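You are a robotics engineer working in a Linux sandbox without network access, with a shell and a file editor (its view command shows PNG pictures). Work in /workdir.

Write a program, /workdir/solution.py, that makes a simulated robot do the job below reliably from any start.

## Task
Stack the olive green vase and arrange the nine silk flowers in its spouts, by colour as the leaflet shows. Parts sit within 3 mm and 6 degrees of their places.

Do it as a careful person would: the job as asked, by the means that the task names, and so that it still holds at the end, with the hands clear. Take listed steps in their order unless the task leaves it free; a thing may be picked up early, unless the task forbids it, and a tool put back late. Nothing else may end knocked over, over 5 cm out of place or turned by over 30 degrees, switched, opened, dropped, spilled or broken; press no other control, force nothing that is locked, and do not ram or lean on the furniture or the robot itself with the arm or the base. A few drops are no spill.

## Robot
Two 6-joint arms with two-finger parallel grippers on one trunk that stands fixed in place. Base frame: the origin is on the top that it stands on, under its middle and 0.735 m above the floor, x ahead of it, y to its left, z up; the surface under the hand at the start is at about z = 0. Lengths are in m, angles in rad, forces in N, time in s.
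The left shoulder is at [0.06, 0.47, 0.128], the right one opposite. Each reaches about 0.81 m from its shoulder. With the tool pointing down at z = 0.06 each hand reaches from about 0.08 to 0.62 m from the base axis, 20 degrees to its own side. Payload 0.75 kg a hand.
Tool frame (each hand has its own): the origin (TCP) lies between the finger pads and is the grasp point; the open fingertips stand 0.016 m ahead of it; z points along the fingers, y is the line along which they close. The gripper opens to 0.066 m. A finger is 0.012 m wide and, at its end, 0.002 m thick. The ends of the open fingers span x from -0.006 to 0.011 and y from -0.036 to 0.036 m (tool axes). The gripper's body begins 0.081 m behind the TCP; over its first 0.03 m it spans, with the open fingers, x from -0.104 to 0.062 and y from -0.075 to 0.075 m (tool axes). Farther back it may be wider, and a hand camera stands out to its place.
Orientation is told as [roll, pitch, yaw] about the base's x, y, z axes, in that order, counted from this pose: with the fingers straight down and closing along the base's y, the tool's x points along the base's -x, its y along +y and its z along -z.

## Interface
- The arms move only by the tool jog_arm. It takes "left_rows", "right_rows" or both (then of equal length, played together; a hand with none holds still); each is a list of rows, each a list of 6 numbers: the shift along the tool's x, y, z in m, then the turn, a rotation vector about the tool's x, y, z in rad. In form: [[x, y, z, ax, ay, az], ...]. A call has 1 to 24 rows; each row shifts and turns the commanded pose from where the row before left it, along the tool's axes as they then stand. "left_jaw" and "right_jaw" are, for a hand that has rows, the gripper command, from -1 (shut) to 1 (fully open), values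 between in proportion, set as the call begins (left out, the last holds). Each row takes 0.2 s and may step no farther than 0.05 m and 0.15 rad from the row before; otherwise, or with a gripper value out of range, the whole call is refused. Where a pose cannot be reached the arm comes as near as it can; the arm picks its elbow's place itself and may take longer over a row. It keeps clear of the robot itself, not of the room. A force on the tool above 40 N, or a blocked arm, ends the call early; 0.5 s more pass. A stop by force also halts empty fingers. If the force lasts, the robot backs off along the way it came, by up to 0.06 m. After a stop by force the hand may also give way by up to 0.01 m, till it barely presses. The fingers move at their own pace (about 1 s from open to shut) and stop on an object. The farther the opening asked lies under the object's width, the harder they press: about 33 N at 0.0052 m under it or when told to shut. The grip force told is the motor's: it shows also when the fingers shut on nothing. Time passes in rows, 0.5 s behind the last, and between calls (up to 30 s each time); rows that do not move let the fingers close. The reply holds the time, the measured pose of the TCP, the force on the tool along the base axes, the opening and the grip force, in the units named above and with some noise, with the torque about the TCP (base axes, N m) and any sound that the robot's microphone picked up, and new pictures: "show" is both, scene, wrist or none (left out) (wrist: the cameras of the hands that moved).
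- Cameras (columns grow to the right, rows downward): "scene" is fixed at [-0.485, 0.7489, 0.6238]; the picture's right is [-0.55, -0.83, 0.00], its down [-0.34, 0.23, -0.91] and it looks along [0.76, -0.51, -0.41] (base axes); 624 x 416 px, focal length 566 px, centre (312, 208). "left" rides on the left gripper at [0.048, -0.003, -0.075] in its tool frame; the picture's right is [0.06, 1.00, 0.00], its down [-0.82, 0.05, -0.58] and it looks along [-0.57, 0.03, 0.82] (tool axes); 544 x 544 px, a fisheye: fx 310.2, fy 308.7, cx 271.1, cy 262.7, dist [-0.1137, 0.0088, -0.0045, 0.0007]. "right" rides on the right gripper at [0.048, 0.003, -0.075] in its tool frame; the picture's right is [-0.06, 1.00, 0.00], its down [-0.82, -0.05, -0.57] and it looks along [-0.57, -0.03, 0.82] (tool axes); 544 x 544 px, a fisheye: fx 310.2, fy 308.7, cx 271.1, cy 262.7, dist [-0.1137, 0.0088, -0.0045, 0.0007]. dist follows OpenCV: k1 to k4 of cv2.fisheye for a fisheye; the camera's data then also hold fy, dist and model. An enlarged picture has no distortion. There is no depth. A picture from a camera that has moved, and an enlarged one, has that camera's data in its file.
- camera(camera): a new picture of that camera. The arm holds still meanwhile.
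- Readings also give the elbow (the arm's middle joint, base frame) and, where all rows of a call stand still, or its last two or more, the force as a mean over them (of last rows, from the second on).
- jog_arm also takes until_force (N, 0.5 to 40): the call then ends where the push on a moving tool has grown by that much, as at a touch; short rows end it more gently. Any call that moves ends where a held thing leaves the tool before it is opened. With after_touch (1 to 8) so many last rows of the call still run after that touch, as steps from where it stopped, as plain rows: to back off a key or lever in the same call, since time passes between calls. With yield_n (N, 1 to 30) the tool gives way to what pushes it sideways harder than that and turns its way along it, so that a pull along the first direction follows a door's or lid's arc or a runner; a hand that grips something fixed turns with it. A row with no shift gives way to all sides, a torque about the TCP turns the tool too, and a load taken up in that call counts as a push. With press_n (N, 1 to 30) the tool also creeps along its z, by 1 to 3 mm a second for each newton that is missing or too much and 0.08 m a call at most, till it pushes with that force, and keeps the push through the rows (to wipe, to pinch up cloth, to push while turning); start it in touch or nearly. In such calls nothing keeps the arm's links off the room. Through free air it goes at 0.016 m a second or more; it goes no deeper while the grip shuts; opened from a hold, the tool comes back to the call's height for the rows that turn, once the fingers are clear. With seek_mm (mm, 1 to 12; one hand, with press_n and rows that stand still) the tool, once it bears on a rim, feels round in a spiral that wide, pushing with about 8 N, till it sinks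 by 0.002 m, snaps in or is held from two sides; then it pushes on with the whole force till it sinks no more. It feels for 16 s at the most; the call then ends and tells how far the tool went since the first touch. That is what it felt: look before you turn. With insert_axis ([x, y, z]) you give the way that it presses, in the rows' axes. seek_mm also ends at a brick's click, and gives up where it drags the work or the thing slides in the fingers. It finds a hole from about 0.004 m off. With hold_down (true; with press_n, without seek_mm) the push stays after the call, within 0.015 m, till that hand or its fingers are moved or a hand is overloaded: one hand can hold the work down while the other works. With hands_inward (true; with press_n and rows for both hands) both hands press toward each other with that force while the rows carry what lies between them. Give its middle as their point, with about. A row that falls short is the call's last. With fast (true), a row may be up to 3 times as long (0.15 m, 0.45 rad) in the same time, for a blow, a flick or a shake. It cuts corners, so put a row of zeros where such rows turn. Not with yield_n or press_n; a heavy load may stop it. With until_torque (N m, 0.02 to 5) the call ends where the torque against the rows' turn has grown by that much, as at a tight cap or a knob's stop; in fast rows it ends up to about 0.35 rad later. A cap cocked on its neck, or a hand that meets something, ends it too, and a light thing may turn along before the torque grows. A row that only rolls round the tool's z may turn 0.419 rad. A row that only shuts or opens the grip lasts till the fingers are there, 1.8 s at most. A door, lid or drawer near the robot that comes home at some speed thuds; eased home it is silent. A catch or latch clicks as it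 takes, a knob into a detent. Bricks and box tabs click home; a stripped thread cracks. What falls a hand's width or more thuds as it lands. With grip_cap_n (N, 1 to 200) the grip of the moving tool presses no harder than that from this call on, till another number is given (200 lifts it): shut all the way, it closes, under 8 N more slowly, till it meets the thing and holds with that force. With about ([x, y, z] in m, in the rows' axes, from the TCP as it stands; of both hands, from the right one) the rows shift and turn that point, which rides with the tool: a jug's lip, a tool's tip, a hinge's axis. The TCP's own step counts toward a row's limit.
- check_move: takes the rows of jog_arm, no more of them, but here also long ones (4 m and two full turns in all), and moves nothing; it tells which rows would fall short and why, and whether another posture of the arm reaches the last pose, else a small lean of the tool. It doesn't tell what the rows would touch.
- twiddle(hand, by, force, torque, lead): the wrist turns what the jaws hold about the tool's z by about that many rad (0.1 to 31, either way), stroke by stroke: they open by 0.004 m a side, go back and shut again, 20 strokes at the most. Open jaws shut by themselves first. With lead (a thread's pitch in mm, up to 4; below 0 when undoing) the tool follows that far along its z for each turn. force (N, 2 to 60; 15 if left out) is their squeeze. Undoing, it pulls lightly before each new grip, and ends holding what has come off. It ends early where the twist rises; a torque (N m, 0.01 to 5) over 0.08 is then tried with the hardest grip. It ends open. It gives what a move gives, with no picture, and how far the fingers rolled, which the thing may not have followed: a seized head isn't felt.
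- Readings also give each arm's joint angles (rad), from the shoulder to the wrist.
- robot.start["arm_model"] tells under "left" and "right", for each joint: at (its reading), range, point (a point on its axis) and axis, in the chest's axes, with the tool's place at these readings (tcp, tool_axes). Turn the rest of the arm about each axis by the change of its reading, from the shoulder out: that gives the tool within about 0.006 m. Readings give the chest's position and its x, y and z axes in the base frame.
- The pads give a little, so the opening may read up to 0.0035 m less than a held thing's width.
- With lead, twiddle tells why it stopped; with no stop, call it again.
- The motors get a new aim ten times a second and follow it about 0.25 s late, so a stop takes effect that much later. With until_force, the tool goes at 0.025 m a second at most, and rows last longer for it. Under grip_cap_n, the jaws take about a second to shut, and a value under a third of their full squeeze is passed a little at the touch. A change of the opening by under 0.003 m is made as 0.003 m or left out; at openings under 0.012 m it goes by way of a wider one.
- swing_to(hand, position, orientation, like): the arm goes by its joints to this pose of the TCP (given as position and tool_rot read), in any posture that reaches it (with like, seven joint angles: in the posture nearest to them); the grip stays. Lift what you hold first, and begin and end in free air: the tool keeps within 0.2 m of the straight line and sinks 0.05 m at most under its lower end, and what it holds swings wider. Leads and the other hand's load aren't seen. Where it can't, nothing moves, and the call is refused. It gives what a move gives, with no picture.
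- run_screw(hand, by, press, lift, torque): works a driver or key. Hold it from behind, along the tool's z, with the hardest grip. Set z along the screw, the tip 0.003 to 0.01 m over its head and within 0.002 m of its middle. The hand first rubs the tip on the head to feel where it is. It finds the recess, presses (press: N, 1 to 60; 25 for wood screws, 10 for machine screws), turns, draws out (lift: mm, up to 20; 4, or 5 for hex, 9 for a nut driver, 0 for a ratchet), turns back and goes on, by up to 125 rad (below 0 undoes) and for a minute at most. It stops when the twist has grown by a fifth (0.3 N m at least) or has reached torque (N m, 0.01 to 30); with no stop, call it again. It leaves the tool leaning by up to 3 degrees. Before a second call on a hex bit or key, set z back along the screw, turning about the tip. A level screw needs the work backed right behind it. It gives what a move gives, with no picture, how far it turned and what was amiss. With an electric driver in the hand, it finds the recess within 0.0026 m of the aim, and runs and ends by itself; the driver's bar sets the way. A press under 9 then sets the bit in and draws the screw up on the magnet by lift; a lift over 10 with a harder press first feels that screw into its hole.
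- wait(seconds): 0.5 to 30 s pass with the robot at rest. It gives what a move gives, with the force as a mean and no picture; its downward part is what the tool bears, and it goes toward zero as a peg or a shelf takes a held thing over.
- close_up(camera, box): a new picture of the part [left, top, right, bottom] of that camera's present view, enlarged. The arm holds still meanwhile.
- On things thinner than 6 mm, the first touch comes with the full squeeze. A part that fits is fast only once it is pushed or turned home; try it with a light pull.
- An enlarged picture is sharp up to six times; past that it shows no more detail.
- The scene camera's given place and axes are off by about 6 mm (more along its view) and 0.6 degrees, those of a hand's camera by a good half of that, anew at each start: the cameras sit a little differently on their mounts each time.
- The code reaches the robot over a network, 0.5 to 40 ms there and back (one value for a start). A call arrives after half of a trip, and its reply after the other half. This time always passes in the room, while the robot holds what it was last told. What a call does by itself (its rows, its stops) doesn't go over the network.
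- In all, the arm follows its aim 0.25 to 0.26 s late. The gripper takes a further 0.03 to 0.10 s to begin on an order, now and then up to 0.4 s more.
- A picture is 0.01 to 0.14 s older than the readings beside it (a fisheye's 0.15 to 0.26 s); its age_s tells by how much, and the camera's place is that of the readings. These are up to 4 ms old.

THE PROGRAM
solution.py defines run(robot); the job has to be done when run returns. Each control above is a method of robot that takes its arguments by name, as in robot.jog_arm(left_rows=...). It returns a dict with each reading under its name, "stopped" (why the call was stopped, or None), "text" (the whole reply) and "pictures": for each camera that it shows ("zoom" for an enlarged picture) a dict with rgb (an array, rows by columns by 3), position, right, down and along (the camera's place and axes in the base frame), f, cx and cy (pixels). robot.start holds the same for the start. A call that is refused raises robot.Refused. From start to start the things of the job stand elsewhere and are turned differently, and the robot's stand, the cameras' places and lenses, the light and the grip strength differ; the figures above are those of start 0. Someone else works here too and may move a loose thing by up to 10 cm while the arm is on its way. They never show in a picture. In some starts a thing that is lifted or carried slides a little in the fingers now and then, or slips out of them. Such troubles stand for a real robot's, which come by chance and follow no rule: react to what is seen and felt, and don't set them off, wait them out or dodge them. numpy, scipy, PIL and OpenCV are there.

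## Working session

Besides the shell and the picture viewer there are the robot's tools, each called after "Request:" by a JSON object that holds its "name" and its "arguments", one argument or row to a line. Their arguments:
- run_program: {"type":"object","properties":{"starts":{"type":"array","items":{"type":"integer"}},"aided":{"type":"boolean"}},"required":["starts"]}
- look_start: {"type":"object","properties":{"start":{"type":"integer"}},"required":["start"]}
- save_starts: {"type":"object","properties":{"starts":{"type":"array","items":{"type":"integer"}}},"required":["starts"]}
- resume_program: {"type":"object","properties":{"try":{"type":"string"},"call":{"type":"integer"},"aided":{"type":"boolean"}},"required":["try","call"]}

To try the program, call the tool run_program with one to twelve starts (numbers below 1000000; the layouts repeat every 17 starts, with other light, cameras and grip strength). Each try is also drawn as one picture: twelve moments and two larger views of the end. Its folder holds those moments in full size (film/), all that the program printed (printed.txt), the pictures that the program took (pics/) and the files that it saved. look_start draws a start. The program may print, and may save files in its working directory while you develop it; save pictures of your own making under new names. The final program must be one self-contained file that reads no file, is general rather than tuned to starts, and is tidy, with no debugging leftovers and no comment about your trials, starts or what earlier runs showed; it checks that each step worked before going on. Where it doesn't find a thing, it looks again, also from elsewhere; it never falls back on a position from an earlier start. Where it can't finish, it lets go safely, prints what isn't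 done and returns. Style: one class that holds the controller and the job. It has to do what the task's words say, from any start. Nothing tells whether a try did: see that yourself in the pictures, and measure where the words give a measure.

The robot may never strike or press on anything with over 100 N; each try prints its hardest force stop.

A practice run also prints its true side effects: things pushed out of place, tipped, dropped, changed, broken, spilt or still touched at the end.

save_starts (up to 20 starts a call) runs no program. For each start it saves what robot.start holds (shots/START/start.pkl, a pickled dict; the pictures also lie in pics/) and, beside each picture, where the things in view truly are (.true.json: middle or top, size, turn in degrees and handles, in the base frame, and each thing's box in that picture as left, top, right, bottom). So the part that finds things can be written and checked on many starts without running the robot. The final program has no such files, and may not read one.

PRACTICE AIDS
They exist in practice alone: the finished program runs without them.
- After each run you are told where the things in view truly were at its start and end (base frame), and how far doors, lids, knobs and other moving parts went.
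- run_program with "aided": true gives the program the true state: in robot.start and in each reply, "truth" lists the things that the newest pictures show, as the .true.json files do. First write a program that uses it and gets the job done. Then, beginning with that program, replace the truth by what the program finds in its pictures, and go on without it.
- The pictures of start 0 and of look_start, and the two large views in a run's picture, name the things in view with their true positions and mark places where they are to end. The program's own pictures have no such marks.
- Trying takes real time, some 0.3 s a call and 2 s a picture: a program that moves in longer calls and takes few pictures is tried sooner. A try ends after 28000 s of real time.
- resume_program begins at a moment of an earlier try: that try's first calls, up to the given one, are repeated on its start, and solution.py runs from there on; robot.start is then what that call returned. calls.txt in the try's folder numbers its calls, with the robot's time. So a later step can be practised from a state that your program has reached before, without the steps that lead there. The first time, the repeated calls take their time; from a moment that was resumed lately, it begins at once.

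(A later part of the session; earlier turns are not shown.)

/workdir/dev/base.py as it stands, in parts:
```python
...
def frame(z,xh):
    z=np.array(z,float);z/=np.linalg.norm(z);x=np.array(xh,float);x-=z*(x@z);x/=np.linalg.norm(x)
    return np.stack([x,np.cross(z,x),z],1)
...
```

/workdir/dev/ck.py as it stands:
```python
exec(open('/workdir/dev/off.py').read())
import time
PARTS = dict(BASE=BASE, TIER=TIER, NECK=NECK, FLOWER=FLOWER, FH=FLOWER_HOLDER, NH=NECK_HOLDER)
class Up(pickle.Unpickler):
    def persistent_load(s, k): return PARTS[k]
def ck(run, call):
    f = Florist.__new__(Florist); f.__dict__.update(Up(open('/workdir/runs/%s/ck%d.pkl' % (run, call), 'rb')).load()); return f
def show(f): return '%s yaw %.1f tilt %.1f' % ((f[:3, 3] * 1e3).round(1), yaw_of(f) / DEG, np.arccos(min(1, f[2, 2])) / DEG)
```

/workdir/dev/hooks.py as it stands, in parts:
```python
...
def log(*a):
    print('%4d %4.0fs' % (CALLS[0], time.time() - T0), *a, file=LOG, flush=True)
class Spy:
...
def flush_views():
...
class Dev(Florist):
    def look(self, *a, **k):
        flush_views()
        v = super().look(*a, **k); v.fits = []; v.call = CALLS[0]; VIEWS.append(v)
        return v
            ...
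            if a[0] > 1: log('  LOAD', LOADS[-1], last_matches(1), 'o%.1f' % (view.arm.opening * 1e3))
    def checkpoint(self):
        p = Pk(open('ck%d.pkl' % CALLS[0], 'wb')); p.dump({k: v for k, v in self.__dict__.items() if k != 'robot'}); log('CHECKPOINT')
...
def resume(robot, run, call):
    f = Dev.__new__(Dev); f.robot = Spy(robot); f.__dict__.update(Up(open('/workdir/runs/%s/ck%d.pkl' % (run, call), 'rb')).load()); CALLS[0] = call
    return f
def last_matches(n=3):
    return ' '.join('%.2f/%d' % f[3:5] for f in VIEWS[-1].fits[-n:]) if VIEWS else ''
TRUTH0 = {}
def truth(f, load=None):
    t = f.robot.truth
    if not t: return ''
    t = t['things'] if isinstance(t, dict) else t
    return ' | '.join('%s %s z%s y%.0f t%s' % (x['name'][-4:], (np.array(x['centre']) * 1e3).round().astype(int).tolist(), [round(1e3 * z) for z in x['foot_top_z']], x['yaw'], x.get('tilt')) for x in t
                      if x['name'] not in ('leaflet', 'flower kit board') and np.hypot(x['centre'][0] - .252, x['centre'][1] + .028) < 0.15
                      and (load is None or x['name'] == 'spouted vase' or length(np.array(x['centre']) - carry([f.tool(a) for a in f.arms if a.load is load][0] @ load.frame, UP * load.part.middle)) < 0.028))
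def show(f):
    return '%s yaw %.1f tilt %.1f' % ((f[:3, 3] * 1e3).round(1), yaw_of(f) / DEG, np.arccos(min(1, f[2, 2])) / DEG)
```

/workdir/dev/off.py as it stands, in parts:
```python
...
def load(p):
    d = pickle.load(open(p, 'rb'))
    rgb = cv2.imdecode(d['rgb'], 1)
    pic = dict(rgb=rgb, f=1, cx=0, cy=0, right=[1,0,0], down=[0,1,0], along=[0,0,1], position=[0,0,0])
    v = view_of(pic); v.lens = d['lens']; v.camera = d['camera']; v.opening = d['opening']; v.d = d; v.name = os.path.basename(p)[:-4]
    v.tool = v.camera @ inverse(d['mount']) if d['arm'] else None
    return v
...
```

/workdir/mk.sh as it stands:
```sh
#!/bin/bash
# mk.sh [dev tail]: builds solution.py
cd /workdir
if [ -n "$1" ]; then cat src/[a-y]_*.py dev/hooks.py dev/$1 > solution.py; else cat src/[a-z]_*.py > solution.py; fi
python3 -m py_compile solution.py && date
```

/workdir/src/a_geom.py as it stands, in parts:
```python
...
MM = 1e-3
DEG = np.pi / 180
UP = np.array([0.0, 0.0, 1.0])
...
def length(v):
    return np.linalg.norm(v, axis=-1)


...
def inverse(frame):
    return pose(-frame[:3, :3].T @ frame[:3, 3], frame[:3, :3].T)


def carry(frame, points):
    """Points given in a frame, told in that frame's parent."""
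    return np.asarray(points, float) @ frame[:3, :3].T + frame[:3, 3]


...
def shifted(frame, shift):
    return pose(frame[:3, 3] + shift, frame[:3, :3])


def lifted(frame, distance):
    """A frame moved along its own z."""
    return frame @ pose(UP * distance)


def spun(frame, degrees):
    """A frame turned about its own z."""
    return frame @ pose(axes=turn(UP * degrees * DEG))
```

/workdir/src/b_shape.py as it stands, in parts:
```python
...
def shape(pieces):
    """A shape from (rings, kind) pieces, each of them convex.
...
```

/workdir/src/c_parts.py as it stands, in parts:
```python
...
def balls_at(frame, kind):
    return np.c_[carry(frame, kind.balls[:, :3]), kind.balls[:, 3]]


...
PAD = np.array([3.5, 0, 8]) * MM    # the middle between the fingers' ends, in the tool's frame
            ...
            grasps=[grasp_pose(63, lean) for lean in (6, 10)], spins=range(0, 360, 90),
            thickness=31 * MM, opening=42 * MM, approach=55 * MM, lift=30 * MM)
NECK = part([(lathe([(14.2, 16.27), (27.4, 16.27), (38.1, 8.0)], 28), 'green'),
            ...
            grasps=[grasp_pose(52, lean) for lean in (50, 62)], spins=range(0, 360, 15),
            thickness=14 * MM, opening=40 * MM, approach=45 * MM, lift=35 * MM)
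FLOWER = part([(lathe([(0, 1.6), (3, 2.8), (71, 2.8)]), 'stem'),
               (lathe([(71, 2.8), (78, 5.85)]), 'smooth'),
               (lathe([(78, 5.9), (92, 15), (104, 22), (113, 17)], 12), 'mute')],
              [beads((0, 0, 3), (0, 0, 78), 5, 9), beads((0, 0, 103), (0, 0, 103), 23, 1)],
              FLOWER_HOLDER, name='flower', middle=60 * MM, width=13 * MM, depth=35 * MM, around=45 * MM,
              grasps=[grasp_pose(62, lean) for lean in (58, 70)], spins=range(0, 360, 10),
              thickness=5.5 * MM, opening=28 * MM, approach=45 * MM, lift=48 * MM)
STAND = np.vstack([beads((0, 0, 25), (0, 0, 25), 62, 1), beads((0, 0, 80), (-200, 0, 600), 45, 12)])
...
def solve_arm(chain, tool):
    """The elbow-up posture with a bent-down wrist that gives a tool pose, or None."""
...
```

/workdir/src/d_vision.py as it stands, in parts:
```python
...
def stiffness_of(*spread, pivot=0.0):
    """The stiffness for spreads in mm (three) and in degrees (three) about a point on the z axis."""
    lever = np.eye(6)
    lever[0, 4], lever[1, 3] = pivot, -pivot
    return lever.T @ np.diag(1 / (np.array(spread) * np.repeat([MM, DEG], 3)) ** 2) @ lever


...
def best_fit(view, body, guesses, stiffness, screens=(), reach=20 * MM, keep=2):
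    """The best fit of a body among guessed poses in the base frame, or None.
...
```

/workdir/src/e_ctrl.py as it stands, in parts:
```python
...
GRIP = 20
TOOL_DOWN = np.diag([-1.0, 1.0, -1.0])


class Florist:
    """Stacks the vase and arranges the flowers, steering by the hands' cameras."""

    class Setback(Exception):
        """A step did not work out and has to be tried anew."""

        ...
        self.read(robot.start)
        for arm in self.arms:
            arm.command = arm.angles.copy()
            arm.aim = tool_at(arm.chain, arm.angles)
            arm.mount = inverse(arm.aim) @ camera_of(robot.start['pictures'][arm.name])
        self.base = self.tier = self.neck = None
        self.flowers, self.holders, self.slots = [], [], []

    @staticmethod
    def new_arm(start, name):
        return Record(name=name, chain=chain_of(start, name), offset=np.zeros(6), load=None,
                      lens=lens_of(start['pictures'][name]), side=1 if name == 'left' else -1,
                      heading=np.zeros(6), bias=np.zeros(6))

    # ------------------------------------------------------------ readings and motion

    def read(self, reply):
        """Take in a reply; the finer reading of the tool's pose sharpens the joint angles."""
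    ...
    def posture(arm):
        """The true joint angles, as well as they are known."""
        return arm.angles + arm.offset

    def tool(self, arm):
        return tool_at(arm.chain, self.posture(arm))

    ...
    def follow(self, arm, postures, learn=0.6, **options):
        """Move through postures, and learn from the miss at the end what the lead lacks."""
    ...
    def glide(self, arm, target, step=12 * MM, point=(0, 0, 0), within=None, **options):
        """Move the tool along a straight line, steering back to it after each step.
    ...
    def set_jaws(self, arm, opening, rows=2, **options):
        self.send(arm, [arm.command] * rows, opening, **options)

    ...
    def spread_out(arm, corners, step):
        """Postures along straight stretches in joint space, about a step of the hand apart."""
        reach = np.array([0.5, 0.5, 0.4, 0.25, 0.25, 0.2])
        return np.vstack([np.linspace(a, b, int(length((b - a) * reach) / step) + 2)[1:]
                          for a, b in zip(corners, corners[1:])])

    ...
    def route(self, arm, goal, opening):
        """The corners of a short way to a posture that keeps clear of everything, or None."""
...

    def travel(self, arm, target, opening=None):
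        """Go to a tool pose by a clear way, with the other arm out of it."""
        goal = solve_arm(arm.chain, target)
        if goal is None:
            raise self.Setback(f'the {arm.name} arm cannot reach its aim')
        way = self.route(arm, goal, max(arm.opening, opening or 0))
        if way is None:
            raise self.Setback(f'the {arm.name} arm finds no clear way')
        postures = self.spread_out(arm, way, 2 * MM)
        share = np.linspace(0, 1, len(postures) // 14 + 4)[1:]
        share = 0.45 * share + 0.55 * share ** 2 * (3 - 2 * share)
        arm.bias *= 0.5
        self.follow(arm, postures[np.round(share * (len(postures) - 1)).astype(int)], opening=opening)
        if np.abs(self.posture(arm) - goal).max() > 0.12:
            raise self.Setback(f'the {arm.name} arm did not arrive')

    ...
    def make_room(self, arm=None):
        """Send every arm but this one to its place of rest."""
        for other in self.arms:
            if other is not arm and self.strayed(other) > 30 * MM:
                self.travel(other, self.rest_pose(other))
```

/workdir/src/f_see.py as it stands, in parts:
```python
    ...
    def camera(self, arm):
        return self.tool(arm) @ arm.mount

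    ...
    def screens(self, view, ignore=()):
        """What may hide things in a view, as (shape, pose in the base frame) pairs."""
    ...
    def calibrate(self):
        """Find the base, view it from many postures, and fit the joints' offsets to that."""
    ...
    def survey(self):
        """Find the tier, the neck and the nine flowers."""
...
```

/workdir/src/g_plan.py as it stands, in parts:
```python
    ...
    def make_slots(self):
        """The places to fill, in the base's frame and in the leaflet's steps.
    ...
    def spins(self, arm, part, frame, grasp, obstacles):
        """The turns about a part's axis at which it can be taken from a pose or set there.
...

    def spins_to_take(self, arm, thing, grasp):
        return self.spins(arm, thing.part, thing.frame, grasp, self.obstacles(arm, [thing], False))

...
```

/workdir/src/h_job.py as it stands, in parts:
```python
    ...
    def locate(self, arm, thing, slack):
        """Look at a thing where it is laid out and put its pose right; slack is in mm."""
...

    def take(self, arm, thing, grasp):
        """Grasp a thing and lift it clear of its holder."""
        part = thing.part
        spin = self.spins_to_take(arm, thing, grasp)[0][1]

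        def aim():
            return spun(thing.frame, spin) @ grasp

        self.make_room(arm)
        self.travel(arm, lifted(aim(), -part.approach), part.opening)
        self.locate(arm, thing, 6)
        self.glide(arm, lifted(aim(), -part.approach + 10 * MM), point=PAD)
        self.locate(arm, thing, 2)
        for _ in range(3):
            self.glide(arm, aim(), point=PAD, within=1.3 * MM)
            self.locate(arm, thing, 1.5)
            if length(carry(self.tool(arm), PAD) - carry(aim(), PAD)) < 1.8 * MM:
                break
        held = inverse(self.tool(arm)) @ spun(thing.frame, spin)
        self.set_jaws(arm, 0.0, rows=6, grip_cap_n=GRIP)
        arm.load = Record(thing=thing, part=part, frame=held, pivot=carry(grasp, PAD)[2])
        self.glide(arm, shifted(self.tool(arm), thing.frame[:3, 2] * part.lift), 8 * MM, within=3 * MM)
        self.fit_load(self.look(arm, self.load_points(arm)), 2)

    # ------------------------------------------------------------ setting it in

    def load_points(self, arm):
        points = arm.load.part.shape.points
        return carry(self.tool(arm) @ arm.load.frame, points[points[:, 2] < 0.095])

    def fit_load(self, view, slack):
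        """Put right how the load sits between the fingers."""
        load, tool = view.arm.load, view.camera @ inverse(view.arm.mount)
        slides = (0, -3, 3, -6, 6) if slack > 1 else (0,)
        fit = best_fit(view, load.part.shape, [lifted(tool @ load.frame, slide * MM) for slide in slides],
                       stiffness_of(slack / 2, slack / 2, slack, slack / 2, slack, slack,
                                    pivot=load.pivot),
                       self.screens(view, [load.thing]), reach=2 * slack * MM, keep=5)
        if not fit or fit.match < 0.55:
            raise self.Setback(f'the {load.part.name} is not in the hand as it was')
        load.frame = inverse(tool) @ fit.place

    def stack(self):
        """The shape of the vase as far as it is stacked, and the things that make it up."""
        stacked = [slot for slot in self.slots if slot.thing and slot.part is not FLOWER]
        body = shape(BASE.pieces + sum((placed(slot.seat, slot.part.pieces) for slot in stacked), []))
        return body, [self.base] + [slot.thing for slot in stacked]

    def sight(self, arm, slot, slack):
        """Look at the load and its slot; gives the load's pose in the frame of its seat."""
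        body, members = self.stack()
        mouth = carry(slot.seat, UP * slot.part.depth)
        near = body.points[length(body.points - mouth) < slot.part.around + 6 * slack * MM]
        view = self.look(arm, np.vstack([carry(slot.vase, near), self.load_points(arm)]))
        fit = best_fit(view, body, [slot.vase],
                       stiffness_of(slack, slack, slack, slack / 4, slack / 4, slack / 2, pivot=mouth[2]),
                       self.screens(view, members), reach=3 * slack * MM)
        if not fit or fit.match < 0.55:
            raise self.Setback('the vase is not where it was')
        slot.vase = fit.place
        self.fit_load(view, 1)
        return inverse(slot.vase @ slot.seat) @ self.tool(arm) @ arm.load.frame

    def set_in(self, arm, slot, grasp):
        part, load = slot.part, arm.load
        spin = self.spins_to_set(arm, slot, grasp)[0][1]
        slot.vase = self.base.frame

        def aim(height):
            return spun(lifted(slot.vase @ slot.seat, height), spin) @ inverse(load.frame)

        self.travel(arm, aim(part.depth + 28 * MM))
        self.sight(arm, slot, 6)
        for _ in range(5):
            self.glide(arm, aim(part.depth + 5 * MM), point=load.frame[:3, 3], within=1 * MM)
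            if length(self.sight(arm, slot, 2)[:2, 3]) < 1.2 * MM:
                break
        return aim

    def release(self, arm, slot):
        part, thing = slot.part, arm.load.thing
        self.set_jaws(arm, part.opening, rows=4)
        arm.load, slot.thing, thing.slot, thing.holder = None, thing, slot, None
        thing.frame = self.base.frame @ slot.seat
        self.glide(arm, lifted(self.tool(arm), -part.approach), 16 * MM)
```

```bash
cd /workdir && python3 - <<'EOF'
import re
p='src/g_plan.py'; s=open(p).read()
i=s.index('    def spins_to_take(')
s=s[:i]+'''    def loose(self):
        return [thing for thing in self.things() if thing is not self.base and not thing.slot]

    def spins_to_take(self, arm, thing, grasp, later=False):
        """Turns for a thing, now or later, when the other loose things are gone."""
        obstacles = self.obstacles(arm, self.loose() if later else [thing], False)
        return self.spins(arm, thing.part, thing.frame, grasp, obstacles)

    def spins_to_set(self, arm, slot, grasp, thing=None):
        """Turns for a slot, now for a thing or else later, when it is the last of its step."""
        balls = [balls_at(self.base.frame @ other.seat, other.part) for other in self.slots
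                 if not thing and other is not slot and other.step <= slot.step and not other.thing]
        balls.append(self.obstacles(arm, [thing] if thing else self.loose(), False))
        return self.spins(arm, slot.part, self.base.frame @ slot.seat, grasp, np.vstack(balls))

    def share_out(self, part, colour):
        """For each arm, the open slots and the loose things of a kind that it is to deal with."""
        slots = [slot for slot in self.slots
                 if not slot.thing and slot.part is part and slot.colour == colour]
        things = [thing for thing in self.loose() if thing.part is part and thing.colour == colour]
        ways = [(arm, grasp) for arm in self.arms for grasp in part.grasps]
        takes = [[best(self.spins_to_take(arm, thing, grasp, later=True)) for arm, grasp in ways]
                 for thing in things]
        sets = [[best(self.spins_to_set(arm, slot, grasp)) for arm, grasp in ways] for slot in slots]
        worths = np.array(sets)[:, None] + np.reshape(takes, (-1, len(ways)))
        pairs = [(ways[worths[i, j].argmax()][0], slots[i], things[j])
                 for i, j in zip(*linear_sum_assignment(-worths.max(2)))]
        return [(arm, [slot for who, slot, _ in pairs if who is arm],
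                 [thing for who, _, thing in pairs if who is arm]) for arm in self.arms]

    def choose(self, step):
        """The easiest next move of a step: slot, thing, arm and grasp, or None."""
        choices = []
        kinds = {slot.colour: slot.part for slot in self.slots if slot.step == step and not slot.thing}
        for colour, part in kinds.items():
            for arm, slots, things in self.share_out(part, colour):
                slots = [slot for slot in slots if slot.step == step]
                for grasp in part.grasps if slots else ():
                    worths = [best(self.spins_to_take(arm, thing, grasp)) for thing in things]
                    thing = things[int(np.argmax(worths))]
                    choices += [(max(worths) + best(self.spins_to_set(arm, slot, grasp, thing)),
                                 slot, thing, arm, grasp) for slot in slots]
        choice = max(choices, key=lambda choice: choice[0], default=[HOPELESS])
        return choice[1:] if choice[0] > HOPELESS / 2 else None
'''
open(p,'w').write(s)
p='src/e_ctrl.py'; s=open(p).read()
s=s.replace('''TOOL_DOWN = np.diag([-1.0, 1.0, -1.0])
''','''TOOL_DOWN = np.diag([-1.0, 1.0, -1.0])
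HOPELESS = -100.0


def best(options):
    """The worth of the best of (worth, choice) pairs."""
    return max((worth for worth, _ in options), default=HOPELESS)
''')
open(p,'w').write(s)
p='src/h_job.py'; s=open(p).read()
s=s.replace("spin = self.spins_to_set(arm, slot, grasp)[0][1]","spin = self.spins_to_set(arm, slot, grasp, load.thing)[0][1]")
open(p,'w').write(s)
EOF
grep -n "best\b" src/d_vision.py | head -20
cat > dev/p2.py <<'EOF'
exec(open('/workdir/dev/ck.py').read())
f = ck('020_start3', 135)
for step in (4,5,5,5,5,6,6,6,6):
    t = time.time()
    slot, thing, arm, grasp = f.choose(step)
    tk = f.spins_to_take(arm, thing, grasp); st = f.spins_to_set(arm, slot, grasp, thing)
    print(step, arm.name, slot.colour, (f.base.frame @ slot.seat)[:3, 3] * 1e3, thing.frame[:2, 3] * 1e3, [g is grasp for g in FLOWER.grasps], 'take', len(tk), np.round(tk[0], 2), 'set', len(st), np.round(st[0], 2), '%.1fs' % (time.time() - t))
    slot.thing, thing.slot, thing.holder = thing, slot, None; thing.frame = f.base.frame @ slot.seat
EOF
python3 dev/p2.py
```

```text
133:    best = worth.argmax(1)
134:    left, top, right = (strength[np.arange(len(best)), best + k] for k in range(3))
137:    return steps[best + 2] + np.clip(fine, -0.5, 0.5), clear
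141:    """The shift in pixels at which an outline lies best on the picture's edges, and its score."""
153:    best = (score * (1 - 0.1 * (length(shifts) / max(reach, 1)) ** 2)).argmax()
154:    return shifts[best], score[best]
289:    """The best fit of a body among guessed poses in the base frame, or None.
4 left orange [241.4 -27.7 163.7] [337.2 307.3] [True, False] take 3 [  0.5 280. ] set 15 [  0.7 250. ] 0.9s
5 right white [266.8 -44.3 126.5] [ 449.1 -299. ] [True, False] take 8 [ 0.6 90. ] set 9 [  0.6 110. ] 1.5s
5 left white [215.9 -11.2 126.5] [243.2 288. ] [True, False] take 7 [  0.6 230. ] set 11 [ 0.6 80. ] 1.2s
5 left white [257.9  -2.3 126.5] [150.3 267.8] [True, False] take 20 [  0.6 220. ] set 7 [  0.6 190. ] 0.8s
5 right white [224.9 -53.2 126.5] [ 447.9 -203.4] [True, False] take 3 [ 0.4 90. ] set 14 [  0.5 120. ] 0.4s
6 left orange [192.    4.3  74.8] [367.2 216.4] [True, False] take 3 [  0.1 280. ] set 7 [  0.3 150. ] 1.6s
6 left yellow [273.5  21.7  74.8] [272.7 197.9] [True, False] take 14 [ 0.6 10. ] set 8 [  0.5 200. ] 1.1s
6 right yellow [209.3 -77.2  74.8] [ 350.9 -228.1] [True, False] take 6 [  0.6 120. ] set 3 [ -0.5 270. ] 0.8s
6 right orange [290.8 -59.8  74.8] [ 284.4 -336.9] [True, False] take 24 [  0.6 100. ] set 10 [  0.6 150. ] 0.4s
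```

```bash
cd /workdir && sed -i 's/\bbest(self\./top_worth(self./g' src/g_plan.py && sed -i 's/^def best(options)/def top_worth(options)/' src/e_ctrl.py && cat > dev/t4.py <<'EOF'
def run(robot):
    f = resume(robot, '020_start3', 135)
    try:
        H = (30, 22, 14, 6, 0, -4, -8, -12, -16, -20, -24)
        for step, hs in ((4, H), (5, H), (6, H)):
            slot, thing, arm, grasp = f.choose(step)
            log('CHOSE', step, arm.name, slot.colour, slot.seat[:3, 3] * 1e3)
            f.take(arm, thing, grasp)
            aim = f.set_in(arm, slot, grasp)
            log('posture', f.posture(arm) / DEG)
            for h in hs:
                f.glide(arm, aim(h * MM), learn=0.5 if h > 0 else 0)
                if h <= 0:
                    z = f.sight(arm, slot, 1.5)[2, 3]
                    if z > (h + 6) * MM or z < -12 * MM: break
            f.release(arm, slot)
            f.look(arm, carry(thing.frame, thing.part.shape.points)); log('AFTER', truth(f))
            f.checkpoint()
    finally:
        flush_views()
EOF
./mk.sh t4.py
```

```text
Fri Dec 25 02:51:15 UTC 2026
```

Request:
{"name": "resume_program", "arguments": {
  "try": "020_start3",
  "call": 135,
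  "aided": true
}}

```text
start 3: the program ran to its end; ended at 386 s after 128 calls; force stops 0; side effects: none; picture: runs/021_start3/film.png
truly, at the start (base frame, m): vase tier middle [0.186, 0.137, 0.057], turned -78.0 degrees; vase neck middle [0.254, -0.206, 0.047], turned -78.0 degrees; silk marigold middle [0.344, 0.309, 0.067], turned -78.0 degrees; silk marigold middle [0.362, -0.229, 0.067], turned -78.0 degrees; silk marigold middle [0.292, -0.336, 0.067], turned -78.0 degrees; silk marigold middle [0.281, 0.198, 0.067], turned -78.0 degrees; silk daisy middle [0.458, -0.301, 0.067], turned -78.0 degrees; silk daisy middle [0.158, 0.269, 0.067], turned -78.0 degrees; silk daisy middle [0.251, 0.289, 0.067], turned -78.0 degrees; silk daisy middle [0.458, -0.205, 0.067], turned -78.0 degrees; silk marigold middle [0.373, 0.218, 0.067], turned -78.0 degrees; spouted vase middle [0.252, -0.028, 0.059], turned -78.0 degrees; flower kit board middle [0.335, -0.01, 0.02], turned -78.0 degrees; leaflet middle [0.566, 0.431, 0.133], turned -84.0 degrees
truly, at the end (base frame, m): vase tier middle [0.252, -0.027, 0.115], turned -76.0 degrees; vase neck middle [0.252, -0.027, 0.161], turned 47.0 degrees; silk marigold middle [0.254, -0.029, 0.221], turned -108.0 degrees; silk marigold middle [0.362, -0.229, 0.067], turned -78.0 degrees; silk marigold middle [0.292, -0.336, 0.067], turned -78.0 degrees; silk marigold middle [0.304, 0.053, 0.121], turned -133.0 degrees; silk daisy middle [0.3, -0.057, 0.179], turned -105.0 degrees; silk daisy middle [0.158, 0.269, 0.067], turned -78.0 degrees; silk daisy middle [0.251, 0.289, 0.067], turned -78.0 degrees; silk daisy middle [0.458, -0.205, 0.067], turned -78.0 degrees; silk marigold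 middle [0.373, 0.218, 0.067], turned -78.0 degrees; spouted vase middle [0.252, -0.028, 0.059], turned -78.0 degrees; flower kit board middle [0.335, -0.01, 0.02], turned -78.0 degrees; colour fan deck middle [0.25, -0.625, 0.009], turned -4.0 degrees
```

```bash
cd /workdir && cut -c1-260 runs/021_start3/log.txt
```

```text
 135   37s CHOSE 4 left orange [  0.    0.  153.7]
 139   45s   LOCATE [335.4 306.7   7.5] yaw 11.7 tilt 1.4 0.94/193 0.81/192
 141   47s   LOCATE [335.6 306.2   7.5] yaw 11.5 tilt 1.5 0.95/244
 145   49s   LOCATE [335.7 306.7   7.1] yaw 11.5 tilt 1.4 0.94/253
 154   57s   LOAD pad [-0.2  0.1 -0.3] lean 58.4 side -0.0 0.86/145 o5.3
 157   64s   SIGHT [ 0.4  0.7 64.4] yaw -109.4 tilt 1.7 pad [-0.2  0.1 -0.3] lean 58.5 side -0.1 0.76/139 0.89/95 gold [251, -26, 287] z[229, 346] y-109 t4 | vase [252, -28, 59] z[10, 109] y-78 t0
 164   70s   SIGHT [-0.   0.9 38.8] yaw -109.8 tilt 0.5 pad [-0.2  0.1 -0.3] lean 58.6 side -0.1 0.83/235 0.96/93 gold [252, -26, 261] z[203, 319] y-110 t3 | vase [252, -28, 59] z[10, 109] y-78 t0
 164   70s posture [ 57.    5.8  93.3  54.6  45.  -69.2]
 170   76s   SIGHT [-0.6 -0.8  1.1] yaw -110.1 tilt 0.4 pad [-0.3  0.1 -0.4] lean 58.6 side -0.1 0.67/436 0.95/40 gold [252, -28, 223] z[165, 281] y-110 t2 | vase [252, -28, 59] z[10, 109] y-78 t0
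 172   79s   SIGHT [-0.9 -1.5 -1.2] yaw -110.4 tilt 0.8 pad [-0.3  0.1 -0.4] lean 58.6 side -0.2 0.72/436 0.89/38 gold [252, -28, 221] z[163, 279] y-110 t2 | vase [252, -28, 59] z[10, 109] y-78 t0
 174   82s   SIGHT [-0.9 -2.5 -1.3] yaw -109.7 tilt 1.3 pad [-0.3  0.  -0.4] lean 58.6 side -0.1 0.71/435 0.95/37 gold [252, -29, 221] z[163, 279] y-110 t3 | vase [252, -28, 59] z[10, 109] y-78 t0
 179   86s AFTER tier [252, -28, 115] z[68, 163] y-78 t0 | neck [252, -27, 161] z[124, 198] y46 t0 | gold [252, -30, 221] z[163, 279] y-110 t3 | vase [252, -28, 59] z[10, 109] y-78 t0
 179   86s CHECKPOINT
 179   88s CHOSE 5 right white [ 21.5 -21.5 116.5]
 183   95s   LOCATE [ 447.2 -298.5    2.7] yaw 12.3 tilt 1.1 0.96/171 0.97/171
 186   97s   LOCATE [ 447.2 -298.2    3. ] yaw 12.5 tilt 1.2 0.98/210
 190   99s   LOCATE [ 447.  -297.9    2.9] yaw 12.3 tilt 1.2 0.91/216
 199  107s   LOAD pad [-1.4 -0.1 -0.1] lean 57.7 side -0.1 0.86/119 o4.6
 202  114s   SIGHT [ 0.3 -2.4 70.3] yaw 110.0 tilt 1.3 pad [-1.5  0.  -0.1] lean 57.7 side 0.0 0.87/247 0.91/85 aisy [320, -73, 244] z[180, 308] y-103 t24 | vase [252, -28, 59] z[10, 109] y-78 t0
 206  118s   SIGHT [-0.8 -0.2 40.2] yaw 109.9 tilt 0.7 pad [-1.8  0.  -0.2] lean 57.4 side 0.1 0.72/362 0.94/83 aisy [310, -64, 216] z[153, 280] y-103 t24 | vase [252, -28, 59] z[10, 109] y-78 t0
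 206  118s posture [ 41.8  -1.4 117.7  84.8  43.3 -80.4]
 212  124s   SIGHT [ 0.3 -0.7  0.7] yaw 110.3 tilt 0.3 pad [-1.8  0.1 -0.2] lean 57.4 side 0.1 0.72/578 0.94/33 aisy [298, -55, 180] z[117, 244] y-102 t24 | vase [252, -28, 59] z[10, 109] y-78 t0
 214  127s   SIGHT [0.  0.5 0.7] yaw 109.7 tilt 0.6 pad [-1.8  0.1 -0.2] lean 57.4 side 0.1 0.73/585 0.97/32 aisy [299, -55, 180] z[117, 243] y-103 t24 | vase [252, -27, 59] z[10, 109] y-78 t0
 216  130s   SIGHT [0.  1.9 0.4] yaw 109.7 tilt 1.1 pad [-1.8  0.1 -0.2] lean 57.4 side 0.0 0.77/553 0.96/28 aisy [299, -54, 180] z[117, 243] y-103 t24 | vase [252, -27, 59] z[10, 109] y-78 t0
 221  133s AFTER tier [252, -27, 115] z[68, 163] y-76 t0 | neck [252, -27, 161] z[124, 198] y47 t0 | gold [254, -29, 221] z[162, 280] y-107 t4 | aisy [300, -57, 179] z[115, 243] y-104 t27 | vase [252, -27, 59] z[10, 109] y-78 t0
 221  133s CHECKPOINT
 221  135s CHOSE 6 left yellow [41.7 41.7 64.8]
 226  144s   LOCATE [273.6 197.2   6.7] yaw 11.5 tilt 0.8 0.96/184 0.96/184
 229  146s   LOCATE [273.7 197.2   6.9] yaw 11.6 tilt 1.0 0.91/241
 233  148s   LOCATE [273.4 197.3   6.3] yaw 11.5 tilt 1.0 0.87/248
 242  156s   LOAD pad [-1.2  0.1 -1.4] lean 59.0 side 0.1 0.83/143 o5.3
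 244  161s   SIGHT [ 1.4  0.8 65.3] yaw -60.1 tilt 0.5 pad [-1.1  0.1 -1.4] lean 58.9 side 0.1 0.72/85 1.00/104 gold [321, 84, 176] z[116, 237] y-127 t35 | vase [252, -27, 59] z[10, 109] y-78 t0
 248  166s   SIGHT [-0.9  0.  40.4] yaw -60.3 tilt 0.1 pad [-1.1  0.1 -1.3] lean 58.9 side 0.1 0.72/470 0.98/86 gold [313, 70, 157] z[96, 217] y-127 t35 | vase [252, -27, 59] z[10, 109] y-78 t0
 248  166s posture [ 71.    2.6 112.8 -53.8  38.1 120.4]
 254  173s   SIGHT [ 0.5 -1.7 -0.6] yaw -60.0 tilt 0.3 pad [-1.1  0.2 -1.3] lean 58.8 side 0.0 0.74/694 1.00/39 gold [302, 50, 123] z[63, 183] y-127 t35 | vase [252, -27, 59] z[10, 109] y-78 t0
 256  177s   SIGHT [ 1.3 -3.1 -0.4] yaw -60.2 tilt 0.7 pad [-1.1  0.2 -1.3] lean 58.8 side -0.0 0.74/700 1.00/39 gold [303, 50, 123] z[63, 183] y-128 t35 | vase [252, -27, 59] z[10, 109] y-78 t0
 258  180s   SIGHT [ 1.6 -4.  -0.4] yaw -60.5 tilt 0.7 pad [-1.1  0.2 -1.3] lean 58.8 side -0.1 0.82/715 0.94/33 gold [303, 50, 123] z[62, 183] y-128 t35 | vase [252, -28, 59] z[10, 109] y-78 t0
 263  184s AFTER tier [252, -27, 115] z[68, 163] y-76 t0 | neck [252, -27, 161] z[124, 198] y47 t0 | gold [254, -29, 221] z[162, 280] y-108 t4 | gold [304, 53, 121] z[61, 180] y-133 t40 | aisy [300, -57, 179] z[116, 243] y-105 t27 | vase [252, -28, 59] z[10, 1
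 263  184s CHECKPOINT
```

View /workdir/runs/021_start3/film.png

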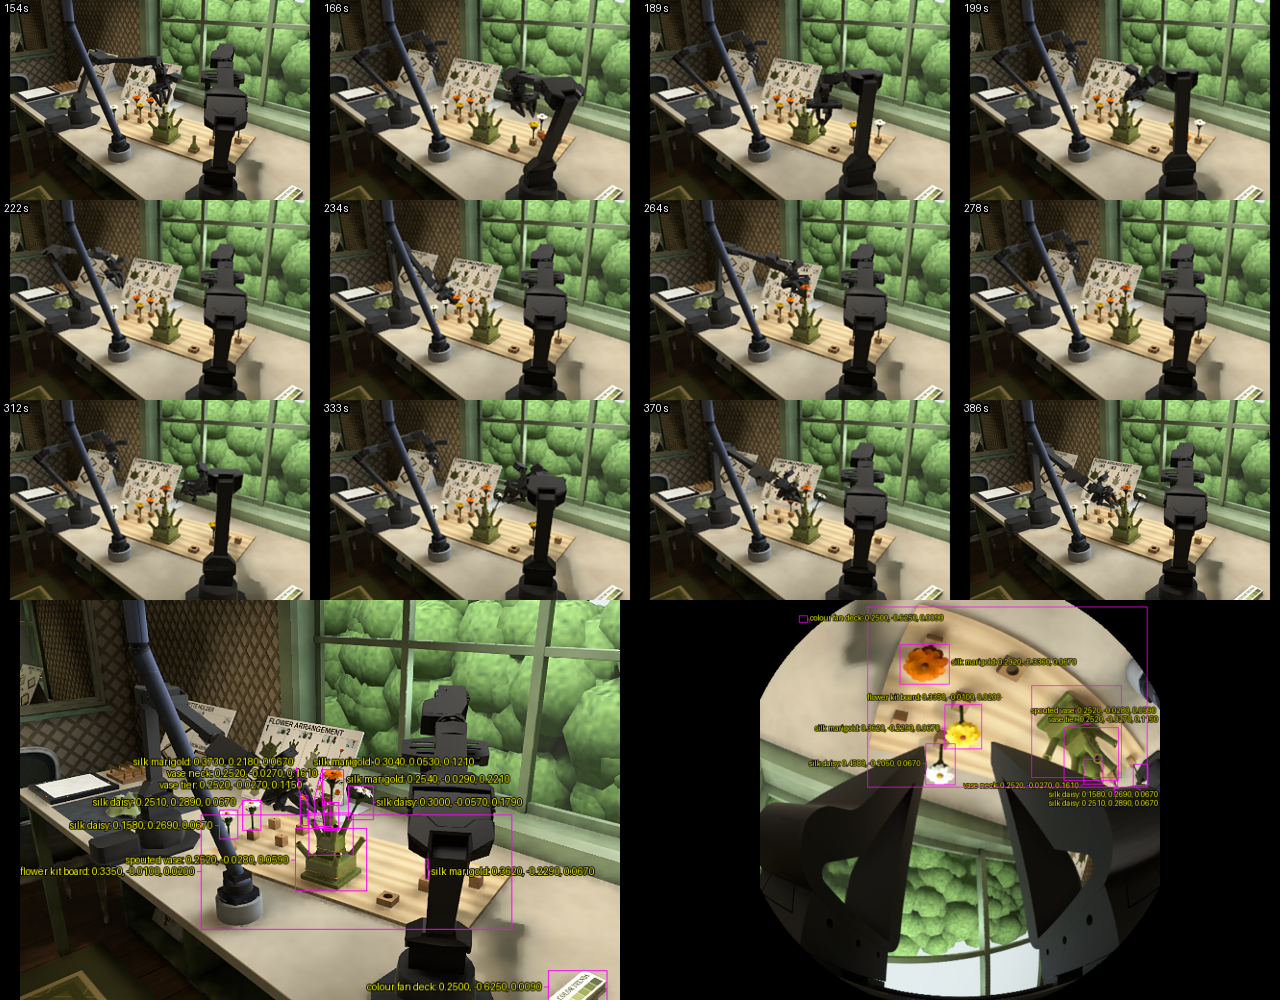

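```bash
cd /workdir
python3 - <<'EOF'
p='src/e_ctrl.py'; s=open(p).read()
old=s[s.index('    def travel(self'):s.index('    @staticmethod\n    def rest_pose')]
new='''    def travel(self, arm, *targets, opening=None):
        """Go to the first of some tool poses to which there is a clear way; gives its index."""
        for index, target in enumerate(targets):
            goal = solve_arm(arm.chain, target)
            way = goal is not None and self.route(arm, goal, max(arm.opening, opening or 0))
            if way:
                break
        else:
            raise self.Setback(f'the {arm.name} arm finds no clear way')
        postures = self.spread_out(arm, way, 2 * MM)
        share = np.linspace(0, 1, len(postures) // 14 + 4)[1:]
        share = 0.45 * share + 0.55 * share ** 2 * (3 - 2 * share)
        arm.bias, arm.way_out = arm.bias / 2, None
        self.follow(arm, postures[np.round(share * (len(postures) - 1)).astype(int)], opening=opening)
        if np.abs(self.posture(arm) - goal).max() > 0.12:
            raise self.Setback(f'the {arm.name} arm did not arrive')
        return index

'''
s=s.replace(old,new)
s=s.replace("heading=np.zeros(6), bias=np.zeros(6))","heading=np.zeros(6), bias=np.zeros(6), way_out=None)")
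open(p,'w').write(s)
p='src/c_parts.py'; s=open(p).read()
s=s.replace("thickness=31 * MM, opening=42 * MM, approach=55 * MM, lift=30 * MM)","thickness=31 * MM, opening=42 * MM, approach=55 * MM, lift=30 * MM, play=0.8 * MM)")
s=s.replace("thickness=14 * MM, opening=40 * MM, approach=45 * MM, lift=35 * MM)","thickness=14 * MM, opening=40 * MM, approach=45 * MM, lift=35 * MM, play=0.8 * MM)")
s=s.replace("thickness=5.5 * MM, opening=28 * MM, approach=45 * MM, lift=48 * MM)","thickness=5.5 * MM, opening=28 * MM, approach=45 * MM, lift=48 * MM, play=1.8 * MM)")
open(p,'w').write(s)
p='src/h_job.py'; s=open(p).read()
old=s[s.index('    def take(self'):s.index('    # ------------------------------------------------------------ setting it in')]
new='''    def take(self, arm, thing, grasp):
        """Grasp a thing and lift it clear of its holder."""
        part = thing.part

        def aim(spin, back=0.0):
            return lifted(spun(thing.frame, spin) @ grasp, -back)

        self.make_room(arm)
        spins = [spin for _, spin in self.spins_to_take(arm, thing, grasp)[:4]]
        spin = spins[self.travel(arm, *(aim(spin, part.approach) for spin in spins),
                                 opening=part.opening)]
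        self.locate(arm, thing, 6)
        self.glide(arm, aim(spin, part.approach - 10 * MM), point=PAD)
        arm.way_out = aim(spin, part.approach)
        self.locate(arm, thing, 2)
        for _ in range(3):
            self.glide(arm, aim(spin), point=PAD, within=1.3 * MM)
            self.locate(arm, thing, 1.5)
            if length(carry(self.tool(arm), PAD) - carry(aim(spin), PAD)) < 1.8 * MM:
                break
        held = inverse(self.tool(arm)) @ spun(thing.frame, spin)
        self.set_jaws(arm, 0.0, rows=6, grip_cap_n=GRIP)
        arm.load = Record(thing=thing, part=part, frame=held, grasp=grasp,
                          pivot=carry(grasp, PAD)[2])
        arm.way_out = shifted(self.tool(arm), thing.frame[:3, 2] * part.lift)
        self.glide(arm, arm.way_out, 8 * MM, within=3 * MM)
        self.fit_load(self.look(arm, self.load_points(arm)), 3)

'''
s=s.replace(old,new)
s=s[:s.index('    def set_in(self')]+'''    def set_in(self, arm, slot):
        """Bring the load over its slot, thread it in and push it home."""
        part, load = slot.part, arm.load
        slot.vase = self.base.frame

        def aim(spin, height):
            return spun(lifted(slot.vase @ slot.seat, height), spin) @ inverse(load.frame)

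        spins = [spin for _, spin in self.spins_to_set(arm, slot, inverse(load.frame), load.thing)[:4]]
        spin = spins[self.travel(arm, *(aim(spin, part.depth + 28 * MM) for spin in spins))]
        self.sight(arm, slot, 6)
        arm.way_out = aim(spin, part.depth + 28 * MM)
        for _ in range(8):
            for _ in range(4):
                self.glide(arm, aim(spin, part.depth + 4 * MM), point=load.frame[:3, 3],
                           within=0.8 * part.play)
                if length(self.sight(arm, slot, 2)[:2, 3]) < part.play:
                    break
            bias = arm.bias.copy()
            self.glide(arm, aim(spin, part.depth - 7 * MM), 6.5 * MM, learn=0.3)
            if self.sight(arm, slot, 1.5)[2, 3] < part.depth - 3 * MM:
                break
            arm.bias = bias
        else:
            raise self.Setback(f'the {part.name} does not go in')
        self.glide(arm, aim(spin, 4 * MM), 9 * MM, learn=0.4)
        for push in (-1, -4, -7):
            self.glide(arm, aim(spin, push * MM), learn=0)
            if self.sight(arm, slot, 1.5)[2, 3] < 1.2 * MM:
                return
        raise self.Setback(f'the {part.name} does not go home')

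    def release(self, arm, slot):
        """Let go of the load in its slot and draw back."""
        part, thing = slot.part, arm.load.thing
        sits = inverse(slot.vase @ slot.seat) @ self.tool(arm) @ arm.load.frame
        self.set_jaws(arm, part.opening, rows=4)
        arm.load, slot.thing, thing.slot, thing.holder = None, thing, slot, None
        thing.frame = self.base.frame @ slot.seat
        arm.way_out = lifted(self.tool(arm), -part.approach)
        self.glide(arm, arm.way_out, 16 * MM)

    def check(self, arm, slot):
        """How a thing that was let go sits in its slot: its pose in the frame of its seat."""
        part, thing = slot.part, slot.thing
        body, members = self.stack(without=thing)
        mouth = carry(slot.seat, UP * part.depth)
        near = body.points[length(body.points - mouth) < part.around + 25 * MM]
        view = self.look(arm, carry(slot.vase, np.vstack([near, carry(slot.seat, part.shape.points)])))
        fit = best_fit(view, body, [slot.vase], stiffness_of(3, 3, 3, 1, 1, 1.5, pivot=mouth[2]),
                       self.screens(view, members), reach=9 * MM)
        if not fit or fit.match < 0.5:
            raise self.Setback('the vase is not where it was')
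        vase = fit.place
        fit = best_fit(view, part.shape, [lifted(vase @ slot.seat, up * MM) for up in (0, 4, 8)],
                       stiffness_of(1, 1, 3, 4, 4, 3, pivot=part.depth / 2),
                       self.screens(view, members + [thing]) + [(body, vase)], reach=5 * MM, keep=3)
        if not fit or fit.match < 0.5:
            raise self.Setback(f'the {part.name} is not in its place')
        return inverse(vase @ slot.seat) @ fit.place

    def fill(self, step):
        """Fill one more slot of a step."""
        slot, thing, arm, grasp = self.choose(step)
        self.take(arm, thing, grasp)
        self.set_in(arm, slot)
        self.release(arm, slot)
        self.check(arm, slot)
'''
s=s.replace('''    def stack(self):
        """The shape of the vase as far as it is stacked, and the things that make it up."""
        stacked = [slot for slot in self.slots if slot.thing and slot.part is not FLOWER]''','''    def stack(self, without=None):
        """The shape of the vase as far as it is stacked, and the things that make it up."""
        stacked = [slot for slot in self.slots
                   if slot.thing and slot.thing is not without and slot.part is not FLOWER]''')
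s=s.replace("        sits = inverse(slot.vase @ slot.seat) @ self.tool(arm) @ arm.load.frame\n","")
s=s.replace("slides = (0, -3, 3, -6, 6) if slack > 1 else (0,)","slides = (0, -4, 4, -8, -12) if slack > 1 else (0,)")
s=s.replace("        self.fit_load(view, 1)\n","        self.fit_load(view, 3 if slack > 3 else 1)\n")
open(p,'w').write(s)
EOF
cat > dev/t5.py <<'EOF'
def run(robot):
    f = Dev(Spy(robot))
    try:
        f.calibrate(); log('CAL', show(f.base.frame), [a.offset / DEG for a in f.arms], [round(a.mount_match, 2) for a in f.arms])
        f.survey(); log('SURVEY', [(t.colour or t.part.name, (t.frame[:2, 3] * 1e3).round().astype(int).tolist()) for t in f.things()])
        f.slots = f.make_slots()
        for step in (2, 3, 4, 5, 5, 5, 5, 6, 6, 6, 6):
            f.checkpoint()
            f.fill(step)
        f.make_room()
        log('DONE')
    except f.Setback as e:
        log('SETBACK', e); print('SETBACK', e); f.checkpoint()
        for a in f.arms: f.look(a)
        robot.camera(camera='scene')
    finally:
        flush_views()
EOF
python3 - <<'EOF'
p='/workdir/dev/hooks.py'; s=open(p).read()
s=s.replace('''    def checkpoint(self):''','''    def choose(self, step):
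        c = super().choose(step)
        if c: log('CHOSE', step, c[2].name, c[0].colour, 'slot', c[0].seat[:3, 3] * 1e3, 'thing', c[1].frame[:3, 3] * 1e3)
        return c
    def check(self, arm, slot):
        r = None
        try: r = super().check(arm, slot); return r
        finally: log('  CHECK', r is not None and show(r), last_matches(4), truth(self, at=carry(self.base.frame @ slot.seat, UP * slot.part.middle)))
    def checkpoint(self):''')
s=s.replace("def truth(f, load=None):","def truth(f, load=None, at=None):\n    if load: at = carry([f.tool(a) for a in f.arms if a.load is load][0] @ load.frame, UP * load.part.middle)")
s=s.replace("(load is None or x['name'] == 'spouted vase' or length(np.array(x['centre']) - carry([f.tool(a) for a in f.arms if a.load is load][0] @ load.frame, UP * load.part.middle)) < 0.028))","(at is None or x['name'] == 'spouted vase' or length(np.array(x['centre']) - at) < 0.028))")
open(p,'w').write(s)
EOF
./mk.sh t5.py; python3 -c "
import json; d=json.load(open('/workdir/shots/0/pics/000_scene.true.json')) if __import__('os').path.exists('/workdir/shots/0/pics/000_scene.true.json') else None; print(json.dumps(d)[:900])"; ls shots/0 shots/0/pics
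```

```text
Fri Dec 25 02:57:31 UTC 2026
{"time_s": 0.0, "things": [{"name": "vase tier", "centre": [0.186, 0.137, 0.057], "size": [0.081, 0.081, 0.095], "yaw": -78.0, "tilt": 0, "foot_top_z": [0.01, 0.105], "box": [356, 258, 415, 319]}, {"name": "vase neck", "centre": [0.254, -0.206, 0.047], "size": [0.033, 0.033, 0.074], "yaw": -78.0, "tilt": 0, "foot_top_z": [0.01, 0.084], "box": [473, 219, 488, 248]}, {"name": "silk marigold", "centre": [0.344, 0.309, 0.067], "size": [0.044, 0.043, 0.114], "yaw": -78.0, "tilt": 0, "foot_top_z": [0.01, 0.124]}, {"name": "silk marigold", "centre": [0.362, -0.229, 0.067], "size": [0.044, 0.043, 0.114], "yaw": -78.0, "tilt": 0, "foot_top_z": [0.01, 0.124], "box": [446, 185, 467, 220]}, {"name": "silk marigold", "centre": [0.292, -0.336, 0.067], "size": [0.044, 0.043, 0.114], "yaw": -78.0, "tilt": 0, "foot_top_z": [0.01, 0.124], "box": [499, 185, 521, 220]}, {"name": "silk marigold", "centre": [
shots/0:
pics
start.pkl

shots/0/pics:
000_left.json
000_left.png
000_left.true.json
000_right.json
000_right.png
000_right.true.json
000_scene.json
000_scene.png
000_scene.true.json
```

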